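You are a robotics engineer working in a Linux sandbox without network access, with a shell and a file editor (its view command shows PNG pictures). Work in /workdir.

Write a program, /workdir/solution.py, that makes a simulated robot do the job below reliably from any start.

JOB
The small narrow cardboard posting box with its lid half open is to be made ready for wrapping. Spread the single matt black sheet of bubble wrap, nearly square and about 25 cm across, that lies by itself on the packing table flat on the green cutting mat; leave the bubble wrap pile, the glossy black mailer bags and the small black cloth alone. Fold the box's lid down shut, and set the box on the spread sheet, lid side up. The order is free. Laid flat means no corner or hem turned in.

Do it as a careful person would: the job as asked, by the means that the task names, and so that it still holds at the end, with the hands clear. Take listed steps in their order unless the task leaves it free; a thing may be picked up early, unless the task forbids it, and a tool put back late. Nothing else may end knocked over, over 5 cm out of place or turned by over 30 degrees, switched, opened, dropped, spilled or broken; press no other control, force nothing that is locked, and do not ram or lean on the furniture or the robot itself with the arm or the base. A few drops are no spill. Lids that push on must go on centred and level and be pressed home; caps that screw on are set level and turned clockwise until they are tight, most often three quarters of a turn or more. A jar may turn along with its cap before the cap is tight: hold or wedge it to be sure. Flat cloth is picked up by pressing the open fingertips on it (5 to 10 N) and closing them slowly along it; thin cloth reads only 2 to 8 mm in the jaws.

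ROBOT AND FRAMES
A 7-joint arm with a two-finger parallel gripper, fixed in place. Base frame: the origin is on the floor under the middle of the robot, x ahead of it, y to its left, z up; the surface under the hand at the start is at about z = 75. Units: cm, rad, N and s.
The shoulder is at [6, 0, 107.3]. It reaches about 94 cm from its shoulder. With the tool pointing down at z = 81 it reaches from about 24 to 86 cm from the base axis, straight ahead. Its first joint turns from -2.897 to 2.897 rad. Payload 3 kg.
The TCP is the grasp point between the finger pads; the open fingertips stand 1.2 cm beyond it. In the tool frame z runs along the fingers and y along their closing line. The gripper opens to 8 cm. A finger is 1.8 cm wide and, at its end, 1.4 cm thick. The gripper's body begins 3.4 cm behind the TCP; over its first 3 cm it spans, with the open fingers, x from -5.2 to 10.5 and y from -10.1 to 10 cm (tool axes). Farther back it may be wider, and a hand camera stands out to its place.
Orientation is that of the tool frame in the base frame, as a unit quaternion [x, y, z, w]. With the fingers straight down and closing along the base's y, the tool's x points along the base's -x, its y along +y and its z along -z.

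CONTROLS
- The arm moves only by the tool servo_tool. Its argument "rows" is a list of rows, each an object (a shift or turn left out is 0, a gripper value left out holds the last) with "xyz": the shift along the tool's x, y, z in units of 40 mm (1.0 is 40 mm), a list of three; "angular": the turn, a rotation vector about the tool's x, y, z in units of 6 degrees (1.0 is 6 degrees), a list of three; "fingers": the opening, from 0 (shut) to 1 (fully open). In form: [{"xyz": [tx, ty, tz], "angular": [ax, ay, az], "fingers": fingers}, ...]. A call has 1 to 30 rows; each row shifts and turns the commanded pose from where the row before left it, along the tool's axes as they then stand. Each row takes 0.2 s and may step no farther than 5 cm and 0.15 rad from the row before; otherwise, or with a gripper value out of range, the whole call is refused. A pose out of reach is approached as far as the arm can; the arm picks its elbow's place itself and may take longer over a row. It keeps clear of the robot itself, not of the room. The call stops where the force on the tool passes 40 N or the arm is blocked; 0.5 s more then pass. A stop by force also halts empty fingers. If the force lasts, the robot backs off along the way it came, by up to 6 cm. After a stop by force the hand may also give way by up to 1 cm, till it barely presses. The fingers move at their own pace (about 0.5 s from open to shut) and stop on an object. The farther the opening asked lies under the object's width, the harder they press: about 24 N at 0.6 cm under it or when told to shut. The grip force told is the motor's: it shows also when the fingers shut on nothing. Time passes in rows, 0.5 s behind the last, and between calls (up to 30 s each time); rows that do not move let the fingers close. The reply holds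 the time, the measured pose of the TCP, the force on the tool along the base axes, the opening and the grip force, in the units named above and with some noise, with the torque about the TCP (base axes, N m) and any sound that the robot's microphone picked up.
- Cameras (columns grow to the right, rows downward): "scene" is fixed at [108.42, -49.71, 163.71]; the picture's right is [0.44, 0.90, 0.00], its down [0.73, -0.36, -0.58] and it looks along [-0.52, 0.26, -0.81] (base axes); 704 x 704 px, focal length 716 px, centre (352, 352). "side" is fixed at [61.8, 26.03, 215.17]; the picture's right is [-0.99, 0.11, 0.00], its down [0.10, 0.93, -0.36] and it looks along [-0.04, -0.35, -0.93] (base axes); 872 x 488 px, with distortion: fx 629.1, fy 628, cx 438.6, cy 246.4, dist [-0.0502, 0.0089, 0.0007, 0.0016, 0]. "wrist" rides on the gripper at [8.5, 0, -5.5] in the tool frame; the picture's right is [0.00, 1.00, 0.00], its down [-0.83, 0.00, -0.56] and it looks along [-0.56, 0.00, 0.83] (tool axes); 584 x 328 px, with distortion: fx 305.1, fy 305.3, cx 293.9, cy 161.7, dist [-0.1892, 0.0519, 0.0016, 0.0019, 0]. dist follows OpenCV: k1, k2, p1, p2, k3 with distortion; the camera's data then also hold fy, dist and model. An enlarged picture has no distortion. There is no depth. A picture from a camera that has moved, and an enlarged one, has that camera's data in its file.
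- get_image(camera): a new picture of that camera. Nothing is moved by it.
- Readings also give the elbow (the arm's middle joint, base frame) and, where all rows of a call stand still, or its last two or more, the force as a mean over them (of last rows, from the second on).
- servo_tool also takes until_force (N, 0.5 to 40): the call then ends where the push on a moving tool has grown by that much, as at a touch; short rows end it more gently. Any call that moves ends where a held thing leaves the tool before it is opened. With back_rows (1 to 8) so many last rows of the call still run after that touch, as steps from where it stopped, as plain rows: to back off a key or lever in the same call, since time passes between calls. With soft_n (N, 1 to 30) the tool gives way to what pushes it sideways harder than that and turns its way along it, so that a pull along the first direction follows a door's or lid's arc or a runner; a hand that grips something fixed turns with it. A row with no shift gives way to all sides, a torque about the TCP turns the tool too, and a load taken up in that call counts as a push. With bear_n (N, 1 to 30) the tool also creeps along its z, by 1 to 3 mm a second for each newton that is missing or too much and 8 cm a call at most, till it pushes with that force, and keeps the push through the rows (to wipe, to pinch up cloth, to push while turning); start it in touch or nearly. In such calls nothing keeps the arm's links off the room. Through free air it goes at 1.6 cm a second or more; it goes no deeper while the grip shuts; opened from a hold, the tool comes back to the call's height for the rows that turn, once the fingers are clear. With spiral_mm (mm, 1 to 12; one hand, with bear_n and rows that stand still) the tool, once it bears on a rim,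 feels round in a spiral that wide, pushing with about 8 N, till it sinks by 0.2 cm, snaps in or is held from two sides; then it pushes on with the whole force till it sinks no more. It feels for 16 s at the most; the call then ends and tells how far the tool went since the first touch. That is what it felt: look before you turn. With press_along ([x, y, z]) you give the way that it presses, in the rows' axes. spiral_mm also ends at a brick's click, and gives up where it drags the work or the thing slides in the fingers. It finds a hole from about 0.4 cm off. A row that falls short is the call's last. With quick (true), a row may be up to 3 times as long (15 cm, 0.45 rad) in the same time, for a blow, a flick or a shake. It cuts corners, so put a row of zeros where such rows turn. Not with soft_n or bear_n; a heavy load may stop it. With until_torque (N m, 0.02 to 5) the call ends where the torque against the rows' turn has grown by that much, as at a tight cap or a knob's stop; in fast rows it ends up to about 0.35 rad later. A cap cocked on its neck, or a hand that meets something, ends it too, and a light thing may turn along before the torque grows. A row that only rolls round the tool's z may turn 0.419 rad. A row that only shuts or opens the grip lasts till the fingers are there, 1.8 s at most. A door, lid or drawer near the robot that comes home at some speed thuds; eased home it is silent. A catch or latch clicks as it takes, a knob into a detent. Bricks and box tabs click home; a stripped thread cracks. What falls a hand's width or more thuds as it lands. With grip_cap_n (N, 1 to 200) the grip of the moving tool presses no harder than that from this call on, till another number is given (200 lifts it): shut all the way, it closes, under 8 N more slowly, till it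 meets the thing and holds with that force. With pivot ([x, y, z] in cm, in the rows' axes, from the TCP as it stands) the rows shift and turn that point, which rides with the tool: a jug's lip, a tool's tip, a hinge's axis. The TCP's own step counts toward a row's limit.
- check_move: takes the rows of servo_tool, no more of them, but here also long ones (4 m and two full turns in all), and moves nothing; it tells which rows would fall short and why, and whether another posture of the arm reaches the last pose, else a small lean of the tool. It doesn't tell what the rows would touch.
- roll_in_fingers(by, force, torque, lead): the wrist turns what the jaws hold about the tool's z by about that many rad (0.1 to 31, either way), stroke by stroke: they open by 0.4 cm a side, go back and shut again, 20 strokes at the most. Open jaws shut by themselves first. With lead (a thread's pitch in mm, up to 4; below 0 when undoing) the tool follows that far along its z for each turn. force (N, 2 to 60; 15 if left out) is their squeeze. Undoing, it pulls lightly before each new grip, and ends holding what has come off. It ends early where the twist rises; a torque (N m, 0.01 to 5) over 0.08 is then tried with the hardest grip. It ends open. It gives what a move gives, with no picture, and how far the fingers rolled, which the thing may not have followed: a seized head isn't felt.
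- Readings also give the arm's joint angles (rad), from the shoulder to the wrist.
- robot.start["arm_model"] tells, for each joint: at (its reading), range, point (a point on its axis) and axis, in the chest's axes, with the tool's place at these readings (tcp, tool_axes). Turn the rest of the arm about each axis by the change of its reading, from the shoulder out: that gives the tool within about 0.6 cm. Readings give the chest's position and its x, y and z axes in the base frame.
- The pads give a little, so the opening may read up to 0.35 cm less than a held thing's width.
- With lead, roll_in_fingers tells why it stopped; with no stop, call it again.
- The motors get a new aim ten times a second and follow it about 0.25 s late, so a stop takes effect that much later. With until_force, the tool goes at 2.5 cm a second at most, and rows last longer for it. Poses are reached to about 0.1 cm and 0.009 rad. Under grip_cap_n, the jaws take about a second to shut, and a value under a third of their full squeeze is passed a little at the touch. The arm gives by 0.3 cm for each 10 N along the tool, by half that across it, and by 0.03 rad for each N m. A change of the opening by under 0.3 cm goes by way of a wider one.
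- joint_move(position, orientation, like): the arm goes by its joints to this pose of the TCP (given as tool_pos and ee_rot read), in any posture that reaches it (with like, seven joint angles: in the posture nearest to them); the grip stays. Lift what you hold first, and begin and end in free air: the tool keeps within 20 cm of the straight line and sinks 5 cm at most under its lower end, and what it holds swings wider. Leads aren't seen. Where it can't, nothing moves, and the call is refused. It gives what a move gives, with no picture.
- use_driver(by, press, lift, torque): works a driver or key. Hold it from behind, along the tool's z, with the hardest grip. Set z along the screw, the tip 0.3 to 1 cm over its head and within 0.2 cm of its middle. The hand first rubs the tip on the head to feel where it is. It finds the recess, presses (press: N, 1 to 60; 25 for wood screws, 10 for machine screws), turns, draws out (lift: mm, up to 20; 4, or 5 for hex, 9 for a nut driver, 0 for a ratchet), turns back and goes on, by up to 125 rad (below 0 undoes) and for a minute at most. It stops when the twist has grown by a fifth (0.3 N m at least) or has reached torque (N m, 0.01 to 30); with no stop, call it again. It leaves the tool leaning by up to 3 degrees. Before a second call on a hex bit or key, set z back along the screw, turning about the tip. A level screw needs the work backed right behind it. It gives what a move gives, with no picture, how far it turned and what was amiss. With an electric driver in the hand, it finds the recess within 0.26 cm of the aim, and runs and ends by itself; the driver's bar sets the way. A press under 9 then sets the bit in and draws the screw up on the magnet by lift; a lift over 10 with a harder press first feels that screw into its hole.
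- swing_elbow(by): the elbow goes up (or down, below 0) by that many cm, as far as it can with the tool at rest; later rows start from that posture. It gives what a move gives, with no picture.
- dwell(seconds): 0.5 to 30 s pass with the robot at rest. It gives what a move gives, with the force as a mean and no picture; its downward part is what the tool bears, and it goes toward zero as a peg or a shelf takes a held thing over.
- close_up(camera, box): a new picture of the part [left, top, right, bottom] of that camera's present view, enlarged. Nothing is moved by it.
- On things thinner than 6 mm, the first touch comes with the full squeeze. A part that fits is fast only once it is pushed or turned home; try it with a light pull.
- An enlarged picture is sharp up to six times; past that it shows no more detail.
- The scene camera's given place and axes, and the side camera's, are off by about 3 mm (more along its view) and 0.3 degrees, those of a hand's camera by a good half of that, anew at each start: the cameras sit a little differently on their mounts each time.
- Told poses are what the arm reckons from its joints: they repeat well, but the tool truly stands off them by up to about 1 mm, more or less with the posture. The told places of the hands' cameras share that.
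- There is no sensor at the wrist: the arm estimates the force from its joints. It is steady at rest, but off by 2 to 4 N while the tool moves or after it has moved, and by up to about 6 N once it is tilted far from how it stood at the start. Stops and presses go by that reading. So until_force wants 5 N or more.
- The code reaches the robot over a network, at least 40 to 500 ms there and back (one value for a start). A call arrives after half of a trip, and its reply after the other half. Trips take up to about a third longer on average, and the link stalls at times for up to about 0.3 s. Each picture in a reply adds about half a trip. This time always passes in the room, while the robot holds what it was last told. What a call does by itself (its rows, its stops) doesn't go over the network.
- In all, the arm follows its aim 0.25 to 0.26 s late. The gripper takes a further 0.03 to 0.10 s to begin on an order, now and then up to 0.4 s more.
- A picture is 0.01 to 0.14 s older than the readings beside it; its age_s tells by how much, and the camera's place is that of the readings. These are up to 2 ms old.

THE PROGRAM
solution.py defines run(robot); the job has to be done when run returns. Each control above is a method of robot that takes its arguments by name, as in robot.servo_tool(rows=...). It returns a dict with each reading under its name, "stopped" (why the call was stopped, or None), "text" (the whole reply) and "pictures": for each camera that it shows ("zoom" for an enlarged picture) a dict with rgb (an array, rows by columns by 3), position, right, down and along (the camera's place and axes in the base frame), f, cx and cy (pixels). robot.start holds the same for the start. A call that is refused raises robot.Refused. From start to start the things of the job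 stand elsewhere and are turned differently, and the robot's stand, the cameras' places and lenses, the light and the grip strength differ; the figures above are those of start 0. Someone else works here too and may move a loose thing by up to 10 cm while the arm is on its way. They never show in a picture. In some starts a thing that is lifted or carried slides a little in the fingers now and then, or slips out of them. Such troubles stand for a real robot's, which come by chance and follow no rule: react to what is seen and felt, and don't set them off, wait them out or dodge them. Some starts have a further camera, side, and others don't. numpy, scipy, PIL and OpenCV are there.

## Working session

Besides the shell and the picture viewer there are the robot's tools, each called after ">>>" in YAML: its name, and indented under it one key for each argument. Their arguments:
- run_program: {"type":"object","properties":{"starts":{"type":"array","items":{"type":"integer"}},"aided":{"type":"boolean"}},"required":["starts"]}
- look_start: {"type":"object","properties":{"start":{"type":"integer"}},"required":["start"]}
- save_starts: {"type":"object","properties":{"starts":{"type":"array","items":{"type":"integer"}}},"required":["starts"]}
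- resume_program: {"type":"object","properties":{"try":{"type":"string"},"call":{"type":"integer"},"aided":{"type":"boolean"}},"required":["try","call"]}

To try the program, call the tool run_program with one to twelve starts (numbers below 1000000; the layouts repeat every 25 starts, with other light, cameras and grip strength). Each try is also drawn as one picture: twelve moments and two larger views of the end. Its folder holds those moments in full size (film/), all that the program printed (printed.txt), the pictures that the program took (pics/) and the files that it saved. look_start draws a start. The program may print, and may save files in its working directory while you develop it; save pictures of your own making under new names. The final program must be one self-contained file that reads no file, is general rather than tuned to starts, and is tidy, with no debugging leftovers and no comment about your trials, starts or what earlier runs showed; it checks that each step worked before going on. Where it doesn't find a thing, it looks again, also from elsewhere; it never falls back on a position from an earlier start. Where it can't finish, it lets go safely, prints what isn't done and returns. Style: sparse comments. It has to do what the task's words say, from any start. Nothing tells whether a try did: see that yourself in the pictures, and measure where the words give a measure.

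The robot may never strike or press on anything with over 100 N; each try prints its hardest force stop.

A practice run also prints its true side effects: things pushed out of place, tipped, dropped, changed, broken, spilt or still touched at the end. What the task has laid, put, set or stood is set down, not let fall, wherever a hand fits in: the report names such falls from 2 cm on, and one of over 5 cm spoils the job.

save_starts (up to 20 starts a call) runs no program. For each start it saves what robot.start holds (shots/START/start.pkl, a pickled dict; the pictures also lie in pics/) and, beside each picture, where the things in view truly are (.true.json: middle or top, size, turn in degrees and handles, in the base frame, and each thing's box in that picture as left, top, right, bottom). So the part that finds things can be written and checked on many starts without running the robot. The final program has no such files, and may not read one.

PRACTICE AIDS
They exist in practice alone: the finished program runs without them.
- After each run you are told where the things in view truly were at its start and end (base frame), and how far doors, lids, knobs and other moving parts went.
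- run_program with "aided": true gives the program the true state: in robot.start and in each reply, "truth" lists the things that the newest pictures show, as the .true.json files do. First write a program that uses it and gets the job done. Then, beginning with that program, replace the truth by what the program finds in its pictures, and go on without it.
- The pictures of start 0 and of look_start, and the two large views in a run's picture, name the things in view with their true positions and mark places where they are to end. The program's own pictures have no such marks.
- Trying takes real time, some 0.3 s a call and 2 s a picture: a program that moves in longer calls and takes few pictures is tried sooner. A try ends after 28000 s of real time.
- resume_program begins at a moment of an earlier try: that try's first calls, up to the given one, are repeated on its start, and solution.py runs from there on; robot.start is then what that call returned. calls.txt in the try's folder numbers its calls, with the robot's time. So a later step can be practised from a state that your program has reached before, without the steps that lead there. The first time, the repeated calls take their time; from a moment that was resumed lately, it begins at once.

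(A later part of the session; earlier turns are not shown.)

View /workdir/pics/m2.png

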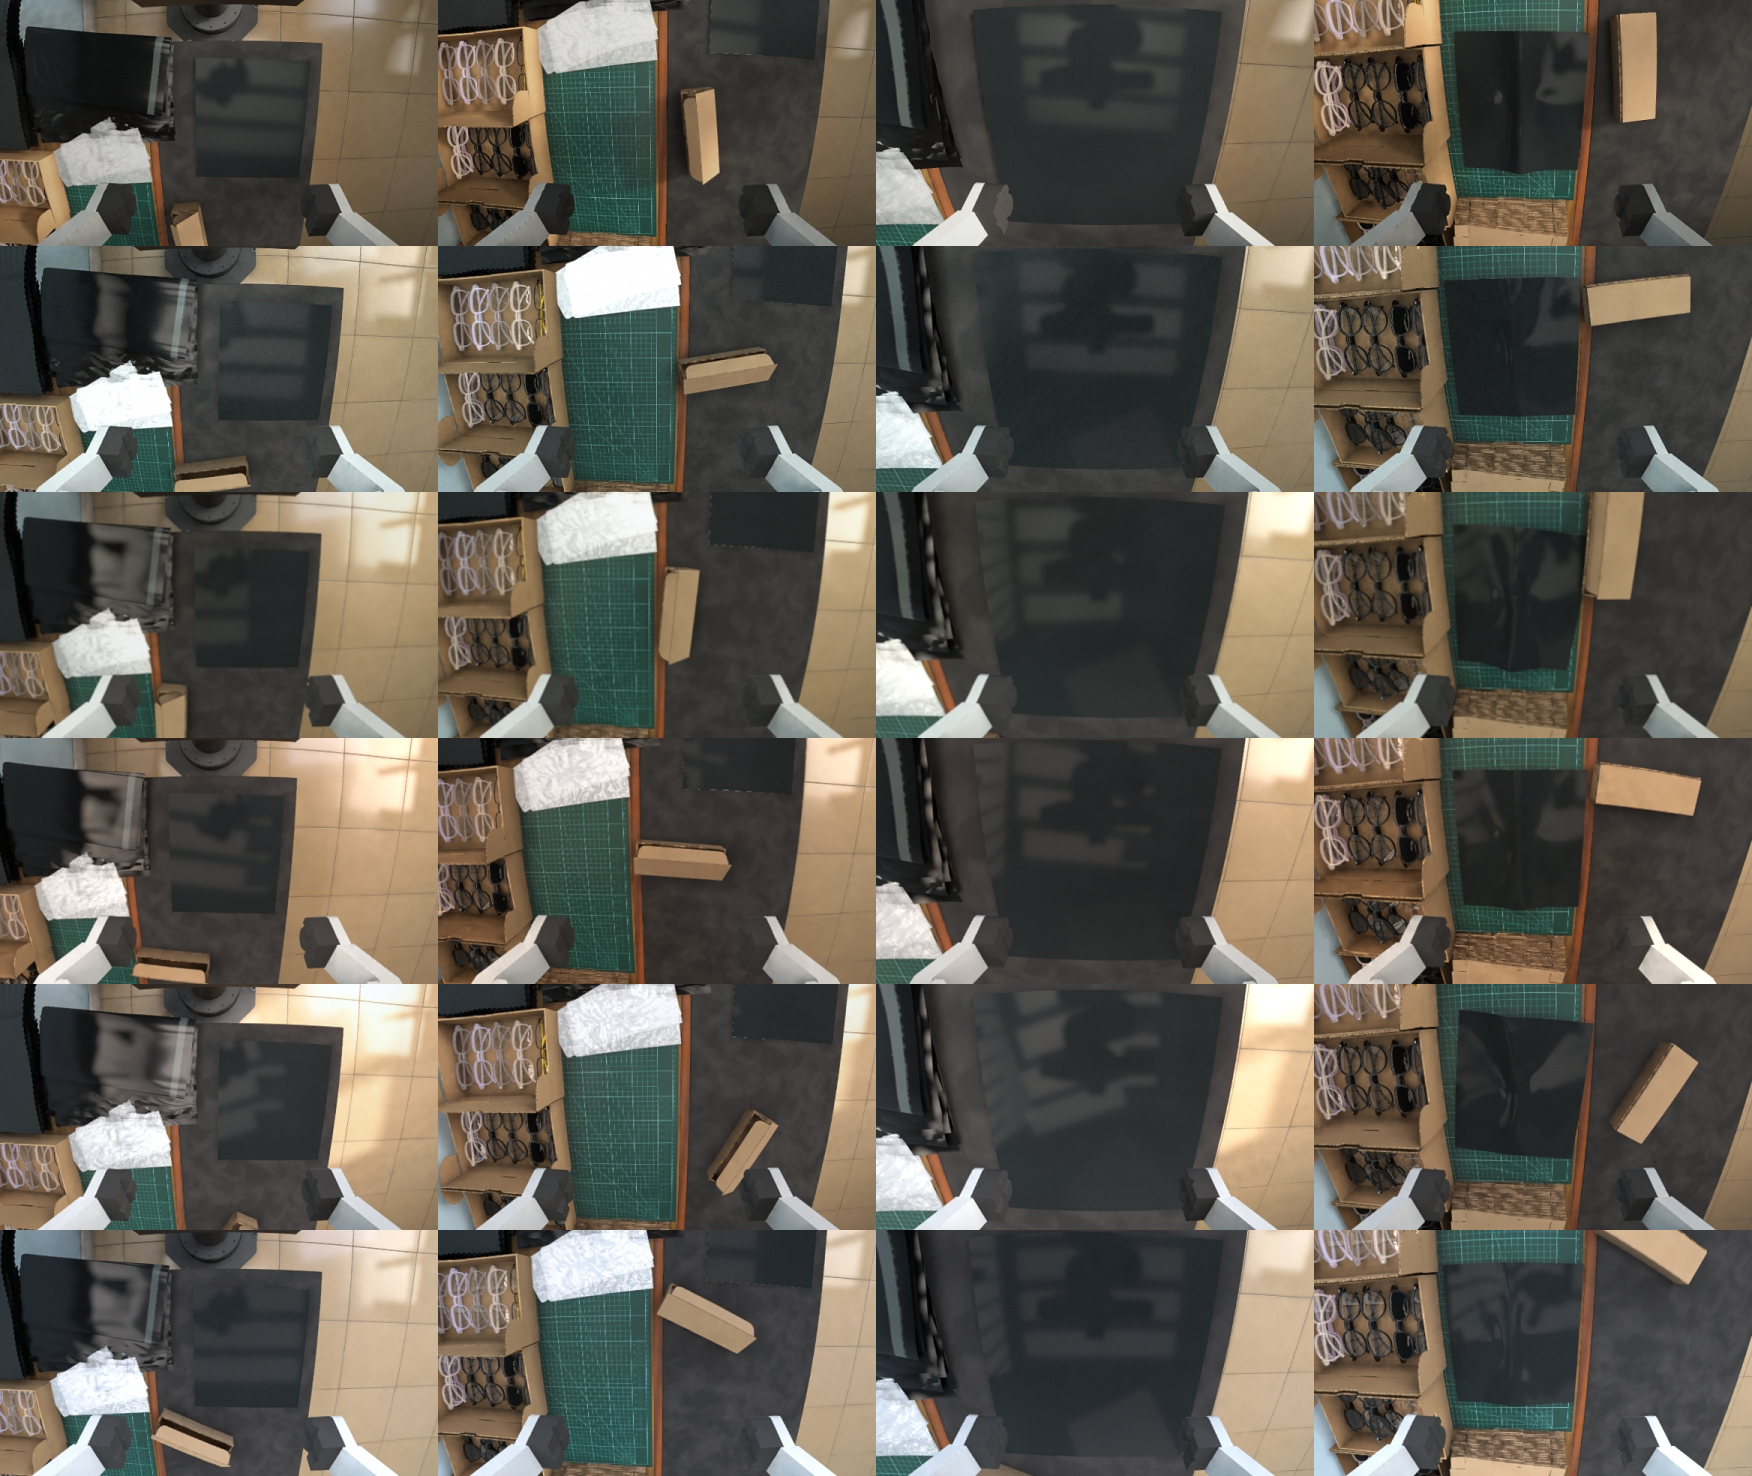

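View /workdir/pics/m.png

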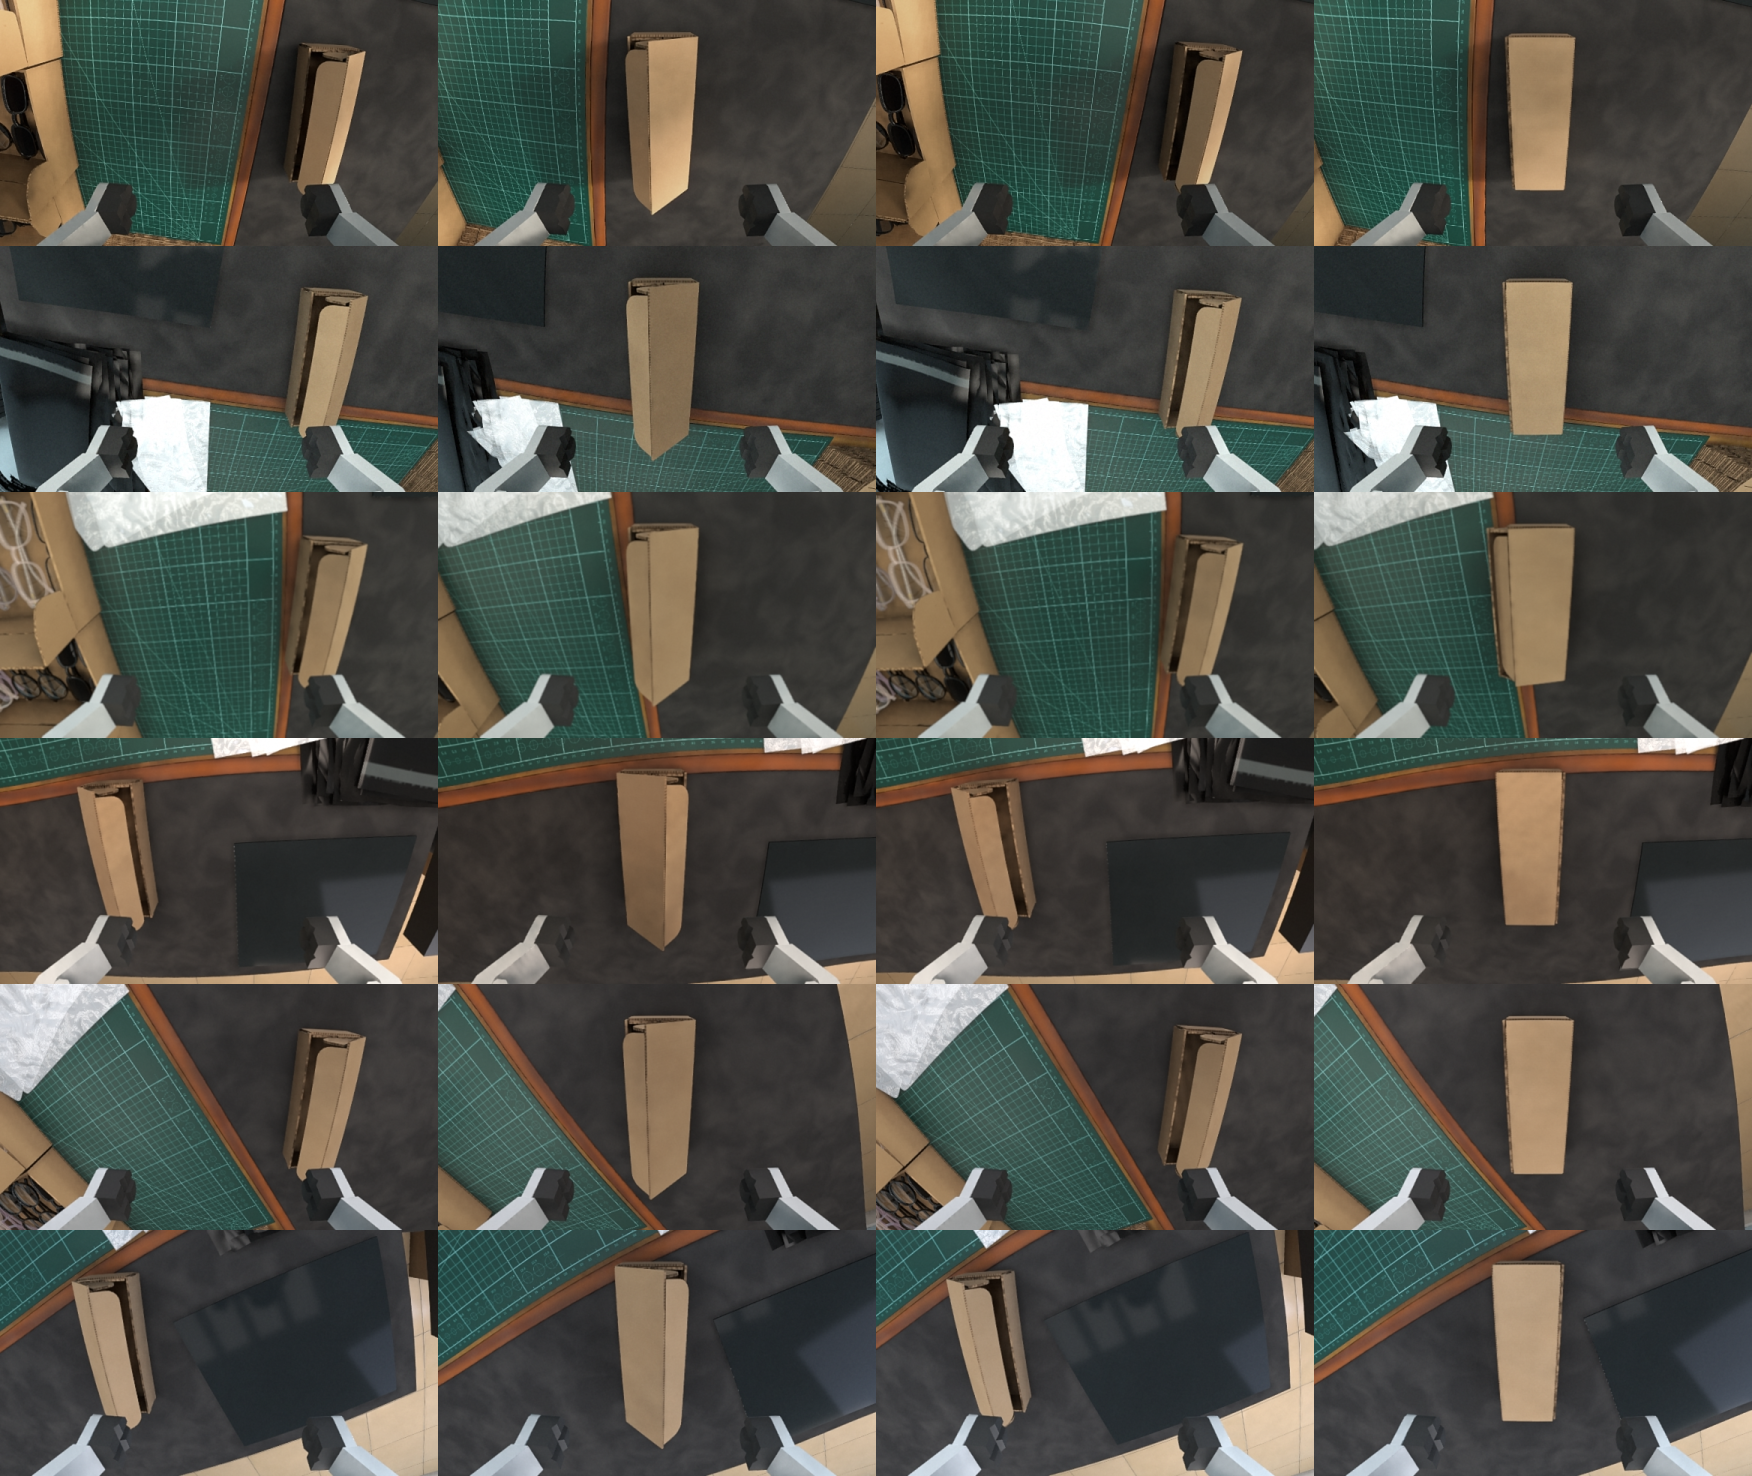

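```bash
cd /workdir; cat > dev/stats.py <<'E'
import pickle,glob,json,cv2,numpy as np
def proj(c,P):
    d=np.asarray(P,float)-c['position']; z=d@c['along']; x=d@c['right']/z; y=d@c['down']/z
    if c.get('dist') is not None:
        k1,k2,p1,p2,k3=c['dist']; r=x*x+y*y; k=1+r*(k1+r*(k2+r*k3))
        x,y=x*k+2*p1*x*y+p2*(r+2*x*x),y*k+p1*(r+2*y*y)+2*p2*x*y
    return np.stack([c['cx']+c['f']*x,c['cy']+c.get('fy',c['f'])*y],-1)
def samp(c,x0,x1,y0,y1,z):
    X,Y=np.meshgrid(np.linspace(x0,x1,20),np.linspace(y0,y1,20)); uv=proj(c,np.stack([X,Y,0*X+z],-1)).reshape(-1,2)
    H,W=c['rgb'].shape[:2]; ok=(uv[:,0]>0)&(uv[:,0]<W-1)&(uv[:,1]>0)&(uv[:,1]<H-1)
    im=cv2.GaussianBlur(c['rgb'].astype(np.float32),(0,0),1.5)
    p=im[uv[ok,1].astype(int),uv[ok,0].astype(int)]+2
    if len(p)<10: return '        -           '
    f=np.stack([p[:,1],np.log(p[:,0]/p[:,1]),np.log(p[:,2]/p[:,1])],1); m=np.median(f,0); s=np.percentile(f,84,0)-np.percentile(f,16,0)
    return '%3d %+.2f(%2d) %+.2f(%2d)'%(m[0],m[1],s[1]*50,m[2],s[2]*50)
print('      table | sheet | mat | strip | card stack | mailer')
def line(tag,c,s):
    print(tag,samp(c,55,58,8+s,22+s,75),'|',samp(c,31,51,2+s,20+s,75.2),'|',samp(c,62,88,-28+s,-13+s,75.2),'|',samp(c,80,90,-9+s,-8+s,75),'|',samp(c,103,110,-28+s,-18+s,80),'|',samp(c,24,34,-30+s,-12+s,77))
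for d in sorted(glob.glob('runs/011_start*')):
    st,log=pickle.load(open(d+'/log.pkl','rb')); s=log[0][3]['bubble wrap sheet']['centre'][1]-11
    line('w0',log[0][1],s); line('w1',log[1][1],s)
for i in range(0,40,3):
    st=pickle.load(open(f'shots/{i}/start.pkl','rb')); s=[t for t in json.load(open(f'shots/{i}/pics/000_scene.true.json'))['things'] if t['name']=='bubble wrap sheet'][0]['centre'][1]-11
    line('%2d'%i,st['pictures']['scene'],s)
E
python3 dev/stats.py
```

```text
      table | sheet | mat | strip | card stack | mailer
w0  47 +0.05( 0) -0.06( 0) |  53 -0.05( 3) -0.02( 0) |  61 -0.01(33) -0.07( 4) |         -            |         -            |  19 -0.06( 4) +0.01( 2)
w1  52 +0.04( 0) -0.06( 0) |  47 -0.09( 3) -0.02( 0) |  77 -0.52(12) -0.13( 1) |  73 +0.49( 9) -0.46(11) |         -            |         -           
w0  65 -0.01( 1) -0.03( 0) |  57 -0.10( 3) +0.00( 1) |  80 -0.63(31) -0.09( 3) |         -            |         -            |  33 -0.08( 8) +0.01( 4)
w1  61 -0.00( 0) -0.03( 0) |  44 -0.14( 2) +0.01( 1) |  82 -0.53( 4) -0.09( 1) |  58 +0.24(19) -0.19(16) |         -            |         -           
w0  55 +0.02( 0) -0.06( 0) |  41 -0.11( 3) -0.02( 1) |  76 -0.02(29) -0.07( 5) |         -            |         -            |  32 -0.03( 8) -0.06( 4)
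w1  57 +0.02( 0) -0.06( 0) |  41 -0.11( 0) -0.02( 0) |  80 -0.55( 6) -0.13( 0) |  69 +0.45(10) -0.40(11) |         -            |         -           
w0  59 +0.08( 0) -0.05( 0) |  49 -0.03( 3) -0.02( 1) | 172 +0.02(23) -0.03( 5) |         -            |         -            |  34 -0.06( 8) +0.02( 5)
w1  53 +0.08( 0) -0.05( 0) |  43 -0.05( 1) -0.00( 0) |  77 -0.41( 7) -0.13( 1) |  52 +0.41(18) -0.30(16) |         -            |         -           
w0  67 +0.04( 0) -0.01( 0) |  51 -0.07( 2) +0.03( 1) |  92 -0.49(27) -0.08( 4) |         -            |         -            |  61 +0.04( 6) -0.03( 5)
w1  62 +0.05( 0) -0.01( 0) |  45 -0.09( 1) +0.03( 0) |  88 -0.46( 4) -0.08( 0) |  55 +0.20(18) -0.10(14) |         -            |         -           
w0  67 +0.00( 0) +0.03( 0) |  56 -0.08( 3) +0.06( 1) |  87 -0.05(28) +0.02( 4) |         -            |         -            |  42 -0.04( 8) +0.06( 5)
w1  62 +0.00( 0) +0.03( 0) |  44 -0.13( 3) +0.07( 1) |  92 -0.53( 6) -0.04( 0) |  63 +0.11(16) -0.03(11) |         -            |         -           
 0  64 -0.02( 0) +0.02( 0) |  68 -0.13( 1) +0.11( 1) | 101 -0.45( 1) -0.03( 0) |  75 +0.41(16) -0.31(16) | 160 +0.13( 0) -0.22( 0) |  32 -0.11( 2) +0.07( 1)
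 3  50 +0.05( 0) -0.08( 0) |  36 -0.10( 0) -0.04( 0) |  85 -0.42( 1) -0.12( 0) |  52 +0.18(20) -0.16(17) | 136 +0.20( 1) -0.31( 0) |  30 -0.14( 4) +0.03( 2)
 6  54 +0.00( 0) -0.00( 0) |  40 -0.14( 4) +0.04( 1) |  81 -0.55( 3) -0.08( 0) |  54 +0.10(13) -0.07( 8) | 139 +0.15( 0) -0.24( 0) |  35 -0.17( 0) +0.08( 0)
 9  55 +0.00( 0) +0.01( 0) |  38 -0.14( 1) +0.06( 0) |  85 -0.47( 3) -0.06( 0) |  75 +0.47( 9) -0.37(11) |         -            |  28 -0.08( 1) +0.06( 1)
12  51 +0.05( 0) -0.04( 0) |  49 -0.06( 1) +0.04( 2) |  86 -0.38( 1) -0.10( 1) |  59 +0.50( 3) -0.40( 6) | 132 +0.20( 0) -0.30( 0) |  25 +0.04( 3) -0.05( 1)
15  62 +0.11( 0) -0.06( 0) |  56 +0.05( 4) -0.04( 1) |  90 -0.35( 4) -0.12( 0) |  81 +0.54( 5) -0.39( 6) | 149 +0.25( 0) -0.29( 0) |  39 -0.04( 0) +0.02( 0)
18  56 -0.01( 0) -0.05( 0) |  59 -0.07( 4) -0.04( 1) | 101 -0.32( 3) -0.11( 0) |  76 +0.45( 8) -0.41(10) | 137 +0.15( 0) -0.29( 0) |  47 -0.16( 0) +0.03( 0)
21  57 +0.06( 0) -0.03( 0) |  42 -0.08( 0) +0.01( 0) |  93 -0.27( 3) -0.10( 0) |  54 +0.32(23) -0.22(20) | 133 +0.24( 0) -0.30( 0) |  39 -0.11( 1) +0.07( 0)
24  66 +0.06( 0) -0.05( 0) |  63 -0.01( 2) -0.02( 1) |  97 -0.38( 3) -0.11( 0) | 161 +0.20( 0) -0.27( 0) | 146 +0.21( 0) -0.29( 0) |  38 -0.08( 8) +0.03( 5)
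27  78 +0.03( 0) -0.01( 0) |  52 -0.11( 0) +0.04( 0) |  93 -0.59( 3) -0.07( 1) |  57 +0.02( 2) -0.01( 1) | 154 +0.18( 0) -0.25( 0) |  32 -0.09( 4) +0.08( 2)
30  64 +0.09( 0) -0.09( 0) |  62 -0.03( 1) -0.01( 2) |  95 -0.39( 3) -0.14( 1) |  56 +0.33(22) -0.24(19) |         -            |  26 -0.04( 4) -0.04( 2)
33  57 +0.02( 0) -0.08( 0) |  39 -0.13( 1) -0.03( 0) |  92 -0.34( 2) -0.12( 0) |  57 +0.32(18) -0.30(15) | 136 +0.16( 0) -0.30( 0) |  41 -0.18( 0) +0.05( 0)
36  70 +0.06( 6) -0.08( 9) |  68 -0.06( 0) +0.03( 1) |  89 -0.42( 1) -0.11( 0) |  68 +0.50(15) -0.43(16) |         -            |  26 -0.07( 5) -0.02( 2)
39  61 +0.03( 1) -0.05( 1) |  45 -0.12( 1) +0.01( 1) | 100 -0.33( 2) -0.10( 0) |  55 +0.12(14) -0.10(10) | 134 +0.18( 0) -0.28( 0) |  26 -0.06( 3) +0.02( 1)
```

```bash
cd /workdir && ls -la . dev runs shots/0 shots/0/pics && cat dev/lib.py && cat dev/g1.py
```

```text
.:
total 44
drwxr-xr-x  7 agent agent 4096 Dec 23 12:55 .
drwxr-xr-x 22 root  root  4096 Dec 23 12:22 ..
drwxr-xr-x  2 agent agent 4096 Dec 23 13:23 dev
drwxr-xr-x  2 agent agent 4096 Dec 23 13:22 pics
drwxr-xr-x 19 agent agent 4096 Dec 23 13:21 runs
drwxr-xr-x 42 agent agent 4096 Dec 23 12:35 shots
-rw-r--r--  1 agent agent  656 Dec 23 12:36 show_truth.py
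-rw-r--r--  1 agent agent 5357 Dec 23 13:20 solution.py
drwxr-xr-x  3 agent agent 4096 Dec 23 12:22 start0

dev:
total 80
drwxr-xr-x 2 agent agent 4096 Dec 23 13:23 .
drwxr-xr-x 7 agent agent 4096 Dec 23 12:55 ..
-rw-r--r-- 1 agent agent  794 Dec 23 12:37 e1.py
-rw-r--r-- 1 agent agent  570 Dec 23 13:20 e10.py
-rw-r--r-- 1 agent agent  555 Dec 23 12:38 e2.py
-rw-r--r-- 1 agent agent  870 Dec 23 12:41 e3.py
-rw-r--r-- 1 agent agent  458 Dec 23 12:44 e4.py
-rw-r--r-- 1 agent agent  650 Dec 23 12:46 e5.py
-rw-r--r-- 1 agent agent 1161 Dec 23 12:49 e6.py
-rw-r--r-- 1 agent agent 1980 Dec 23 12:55 e7.py
-rw-r--r-- 1 agent agent  381 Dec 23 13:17 e8.py
-rw-r--r-- 1 agent agent  396 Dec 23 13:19 e9.py
-rw-r--r-- 1 agent agent 4381 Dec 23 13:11 g1.py
-rw-r--r-- 1 agent agent 4787 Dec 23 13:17 lib.py
-rw-r--r-- 1 agent agent  612 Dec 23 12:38 mont.py
-rw-r--r-- 1 agent agent  329 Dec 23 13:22 sheetm.py
-rw-r--r-- 1 agent agent 1726 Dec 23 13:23 stats.py
-rw-r--r-- 1 agent agent  641 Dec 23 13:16 trace.py

runs:
total 76
drwxr-xr-x 19 agent agent 4096 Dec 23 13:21 .
drwxr-xr-x  7 agent agent 4096 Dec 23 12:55 ..
drwxr-xr-x  4 agent agent 4096 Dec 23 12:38 003_start0
drwxr-xr-x  4 agent agent 4096 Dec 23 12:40 004_start0
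drwxr-xr-x  4 agent agent 4096 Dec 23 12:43 005_start0
drwxr-xr-x  4 agent agent 4096 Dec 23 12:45 006_start0
drwxr-xr-x  4 agent agent 4096 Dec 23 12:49 007_start0
drwxr-xr-x  4 agent agent 4096 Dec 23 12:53 008_start0
drwxr-xr-x  4 agent agent 4096 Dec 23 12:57 009_start0
drwxr-xr-x  4 agent agent 4096 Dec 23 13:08 010_start0
drwxr-xr-x  4 agent agent 4096 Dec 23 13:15 011_start1
drwxr-xr-x  4 agent agent 4096 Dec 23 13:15 011_start13
drwxr-xr-x  4 agent agent 4096 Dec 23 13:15 011_start18
drwxr-xr-x  4 agent agent 4096 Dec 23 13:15 011_start21
drwxr-xr-x  4 agent agent 4096 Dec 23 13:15 011_start4
drwxr-xr-x  4 agent agent 4096 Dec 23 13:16 011_start6
drwxr-xr-x  4 agent agent 4096 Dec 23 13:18 012_start18
drwxr-xr-x  4 agent agent 4096 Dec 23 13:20 013_start18
drwxr-xr-x  4 agent agent 4096 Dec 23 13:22 014_start18

shots/0:
total 3276
drwxr-xr-x  3 agent agent    4096 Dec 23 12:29 .
drwxr-xr-x 42 agent agent    4096 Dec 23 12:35 ..
drwxr-xr-x  2 agent agent    4096 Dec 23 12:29 pics
-rw-r--r--  1 agent agent 3341400 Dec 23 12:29 start.pkl

shots/0/pics:
total 1580
drwxr-xr-x 2 agent agent   4096 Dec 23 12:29 .
drwxr-xr-x 3 agent agent   4096 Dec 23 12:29 ..
-rw-r--r-- 1 agent agent    197 Jan  1  1970 000_scene.json
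-rw-r--r-- 1 agent agent 741944 Jan  1  1970 000_scene.png
-rw-r--r-- 1 agent agent   3385 Jan  1  1970 000_scene.true.json
-rw-r--r-- 1 agent agent    272 Jan  1  1970 000_side.json
-rw-r--r-- 1 agent agent 612564 Jan  1  1970 000_side.png
-rw-r--r-- 1 agent agent   3358 Jan  1  1970 000_side.true.json
-rw-r--r-- 1 agent agent    271 Jan  1  1970 000_wrist.json
-rw-r--r-- 1 agent agent 222480 Jan  1  1970 000_wrist.png
-rw-r--r-- 1 agent agent   3380 Jan  1  1970 000_wrist.true.json
import numpy as np, cv2
from scipy.spatial.transform import Rotation as Rot
from PIL import Image

def unit(v):
    v=np.asarray(v,float); return v/np.linalg.norm(v)
def down(yaw, tilt=0.0):
    """yaw: direction the hand camera faces (tool -x); tilt leans the fingers that way."""
    return Rot.from_euler('z',yaw).as_matrix()@Rot.from_euler('y',-tilt).as_matrix()@np.diag([-1.,1,-1])

class Arm:
    def __init__(s,robot):
        s.r=robot; s.last=robot.start; s.take(robot.start); s.truth={}
        s.upd(robot.start)
    def upd(s,o):
        for t in o.get('truth',[]) or []:
            if t['name']!='cutting mat' or 'top' in t: s.truth[t['name']]=t
    def take(s,o):
        s.last=o; s.p=np.array(o['tool_pos'],float); s.R=Rot.from_quat(o['ee_rot']).as_matrix()
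        s.F=np.array(o['ft_force'],float); s.gap=o['finger_gap']
        if hasattr(s,'truth'): s.upd(o)
        return o
    def rows(s,way,step=4.0,turn=0.13):
        rows=[]; p,R=s.p.copy(),s.R.copy()
        for w in way:
            q=np.asarray(w[0],float); Q=R if w[1] is None else w[1]
            f=w[2] if len(w)>2 else None
            rv=Rot.from_matrix(R.T@Q).as_rotvec()
            n=max(1,int(np.ceil(max(np.linalg.norm(q-p)/step,np.linalg.norm(rv)/turn))))
            d=(q-p)/n; dR=Rot.from_rotvec(rv/n).as_matrix()
            for i in range(n):
                row={'xyz':(R.T@d/4).tolist(),'angular':(rv/n/np.radians(6)).tolist()}
                if f is not None: row['fingers']=float(np.clip(f/8,0,1))
                rows.append(row); R=R@dR
            p=q
        return rows
    def path(s,way,step=4.0,turn=0.13,**kw):
        rows=s.rows(way,step,turn)
        for i in range(0,len(rows),30):
            o=s.take(s.r.servo_tool(rows=rows[i:i+30],**kw))
            if o['stopped']: break
        return o
    def go(s,p,R=None,f=None,step=4.0,turn=0.13,**kw):
        return s.path([(p,R,f)],step,turn,**kw)
    def grip(s,f,n=1,**kw):
        return s.take(s.r.servo_tool(rows=[{'fingers':f/8}]*n,**kw))
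    def say(s,tag=''):
        o=s.last
        print(tag,'t',o['clock'],'p',o['tool_pos'],'F',o['ft_force'],'gap',o['finger_gap'],o['grasp_force'],'stop',o['stopped'],[l for l in o['text'].split('\n') if 'sound' in l.lower() or 'heard' in l.lower()])
    def pic(s,cam):
        o=s.r.get_image(camera=cam); s.upd(o); return o['pictures'][cam]
    def zoom(s,cam,P,half):
        c=s.r.start['pictures'][cam]
        d=np.asarray(P,float)-c['position']; z=d@c['along']
        u=c['cx']+c['f']*(d@c['right'])/z; v=c['cy']+c['f']*(d@c['down'])/z; h=c['f']*half/z
        H,W=c['rgb'].shape[:2]
        o=s.r.close_up(camera=cam,box=[int(max(0,u-h)),int(max(0,v-h)),int(min(W,u+h)),int(min(H,v+h))]); s.upd(o)
        return o['pictures']['zoom']
    def boxstate(s):
        T=s.truth
        return ' '.join('%s=%s'%(k,T[n]['now']) for k,n in [('lid','posting box lid'),('flap','tuck flap'),('front','box front wall'),('back','box back wall'),('ear','lid ear')] if n in T)+' box %s %s tilt %s'%(T['posting box']['centre'],T['posting box']['yaw'],T['posting box']['tilt'])
    def sheetstate(s):
        t=s.truth['bubble wrap sheet']
        return 'sheet %s %s top %s open %s'%(t['centre'],t['own_corners'],t['top_z'],t['lies_open'])
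    def pinch(s,P,R,w=5.0,n=7,rows=12):
        s.go([P[0],P[1],79],R,f=w)
        s.go([P[0],P[1],76.9],R,step=1); 
        s.go([P[0],P[1],75.8],R,step=0.3,until_force=5); s.say('touch')
        rr=[{'fingers':w/8}]*3+[{'fingers':w/8*(1-(i+1)/rows)} for i in range(rows)]+[{'fingers':0}]*2
        s.take(s.r.servo_tool(rows=rr,bear_n=n)); s.say('pinched')
    def parts(s):
        o=s.r.get_image(camera='wrist'); s.upd(o)
        o2=s.r.close_up(camera='scene',box=s.zbox); s.upd(o2)
        l=s.truth['posting box lid']; c=np.array(l['centre']); out={}
        for t in o['truth']+o2['truth']:
            if 'now' in t and np.linalg.norm(np.array(t['centre'])-c)<11 and t['name'] not in('corner tab',): out.setdefault(t['name'].replace('box ','').replace('posting ',''),t['now'])
        return {k:v for k,v in out.items() if v!=90.0},l['pivot']
    def setz(s,P,half):
        c=s.r.get_image(camera='scene')['pictures']['scene']
        d=np.asarray(P,float)-c['position']; z=d@c['along']
        u=c['cx']+c['f']*(d@c['right'])/z; v=c['cy']+c['f']*(d@c['down'])/z; h=c['f']*half/z
        s.zbox=[int(max(0,u-h)),int(max(0,v-h)),int(min(704,u+h)),int(min(704,v+h))]
    def box(a):
        z=np.array([0,0,1.])
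        l=a.truth['posting box lid']; ax=np.array(l['axis']); pv=np.array(l['pivot']); d=np.array(l['centre'])-pv
        v=unit(np.cross(ax,z)); v=v if v@d>0 else -v
        c=np.array(l['centre']); c=c+v*((pv-c)@v+2.9); c[2]=75
        y=np.arctan2(v[1],v[0])
        return c,v,np.cross(v,z),(y+np.pi)%np.pi-np.pi/2
import pickle
def run(robot):
    a=Arm(robot); log=[]; z=np.array([0,0,1.])
    def rec(tag,cam='wrist'):
        o=robot.get_image(camera=cam); a.upd(o)
        log.append((tag,o['pictures'][cam],o.get('truth'),dict(a.truth),{k:a.last[k] for k in ['tool_pos','ee_rot','finger_gap','clock']}))
        b=a.truth['posting box']; l=a.truth['posting box lid']
        f=open('trace.txt','a'); print(tag,a.last['clock'],a.last['tool_pos'],a.boxstate(),a.sheetstate(),file=f); f.close()
    def note(*x):
        f=open('trace.txt','a'); print(*x,a.last['tool_pos'],a.gap,a.last['grasp_force'],a.last['stopped'],file=f); f.close()
    def box():
        l=a.truth['posting box lid']; ax=np.array(l['axis']); pv=np.array(l['pivot']); d=np.array(l['centre'])-pv
        v=unit(np.cross(ax,z)); v=v if v@d>0 else -v
        c=np.array(l['centre']); c=c+v*((pv-c)@v+2.9); c[2]=75
        y=np.arctan2(v[1],v[0])
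        return c,v,np.cross(v,z),(y+np.pi)%np.pi-np.pi/2
    def look(P,yaw,height,tilt,side=np.zeros(3),ahead=0.0):
        R=down(yaw,tilt); fw=np.array([np.cos(yaw),np.sin(yaw),0])
        cam=np.array([P[0],P[1],75+height])-fw*ahead+side
        a.go(cam-R@[8.5,0,-5.5],R,f=8)
    def lookbox(tag,both=True):
        c,v,u,gy=box()
        if both:
            look(c,gy,26,-0.15,v*12,11); rec(tag+'_front')
        look(c,gy,24,-0.15,v*0.5,10); rec(tag+'_top')
    try:
        a.go([36,5,112],down(0,-0.35)); rec('survey0')
        a.go([62,-10,112],down(0,-0.35)); rec('survey1'); rec('survey_scene','scene')
        lookbox('open')
        c,v,u,gy=box(); R0=down(gy); t=np.radians(28)
        R=Rot.from_rotvec(u*t).as_matrix()@R0
        ey=v*np.cos(t)+z*np.sin(t); eu=-v*np.sin(t)+z*np.cos(t)
        P=c+ey*1.9+eu*4.15
        a.go(P+eu*6.5,R); rec('prepinch')
        c,v,u,gy=box(); P=c+ey*1.9+eu*4.15
        a.go(P+eu*3,R); a.go(P,R,step=0.6); note('in',P)
        a.take(robot.servo_tool(rows=[{'fingers':g/8} for g in [7.4,6.9,6.5,6.5,6.5]],grip_cap_n=4)); note('pinch')
        a.grip(8,3)
        a.go(P+eu*8,R)
        lookbox('folded')
        c,v,u,gy=box(); R0=down(gy)
        def press(c,v,th0,base=0):
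            arc=[(c+v*(-4.2+4.3*np.sin(th))+z*(5.02+base+4.3*np.cos(th)),R0) for th in np.radians(np.linspace(th0,88,8))]
            a.go(arc[0][0]+z*2,R0,f=0,grip_cap_n=200)
            a.path(arc,until_force=8)
            a.go(arc[-1][0]-z*1.0,R0,step=0.12,until_force=6); note('pressed')
            a.go(a.p+z*8,R0)
        press(c,v,45)
        lookbox('shut',False)
        s=np.array(a.truth['bubble wrap sheet']['centre']); m=np.array(a.truth['cutting mat']['top'])
        look(s,0,40,-0.35,ahead=7); rec('sheet_high')
        R=down(0)
        s=np.array(a.truth['bubble wrap sheet']['centre'])
        a.go([s[0]-3,s[1],89],down(0,-0.2)); rec('sheet_low')
        s=np.array(a.truth['bubble wrap sheet']['centre'])
        k=np.array(a.truth['bubble wrap sheet']['own_corners']); e=k[0]-k[1]; sy=(np.arctan2(e[1],e[0])+np.pi/2)%np.pi-np.pi/2
        a.pinch(s,down(sy),w=5.5,rows=10); note('pinched')
        a.go([s[0],s[1],92],down(sy),step=1.5); note('lifted'); rec('sheet_held')
        m=m+[-1,0.3,0]
        a.go([m[0],m[1],92],R,step=2); note('carried'); rec('sheet_over')
        a.go([m[0],m[1],77.4],R,step=1.5)
        a.go([m[0],m[1],75.8],R,step=0.3,until_force=6); note('down')
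        rr=[{'fingers':0}]*2+[{'fingers':(i+1)/12} for i in range(12)]
        a.take(robot.servo_tool(rows=rr,bear_n=4))
        a.go([m[0],m[1],88],R)
        look(m,0,38,-0.25,side=np.array([0,3,0]),ahead=11); rec('laid'); rec('laid_scene','scene')
        lookbox('grasp',False)
        c,v,u,gy=box(); R0=down(gy)
        a.go(c+z*8,R0,f=8); rec('pregrasp')
        c,v,u,gy=box(); R0=down(gy)
        a.go(c+z*2.0,R0,step=1.5)
        a.grip(0,6,grip_cap_n=8); note('gripped')
        a.go(c+z*4.5,R0,step=1); note('lifted')
        s=np.array(a.truth['bubble wrap sheet']['centre'])
        a.go([s[0],s[1]+0.3,79.5],R,step=1.5,turn=0.08); note('carried'); rec('box_over')
        a.go([s[0],s[1]+0.3,77.5],R,step=0.3,until_force=6); note('down')
        a.grip(8,3)
        a.go(a.p+z*10,R,step=1.5)
        lookbox('set',False)
        c,v,u,gy=box(); R0=down(gy)
        press(c,v,80,0.5)
        look(m,0,38,-0.25,side=np.array([0,3,0]),ahead=11); rec('end')
    finally:
        pickle.dump((robot.start,log),open('log.pkl','wb'))
```

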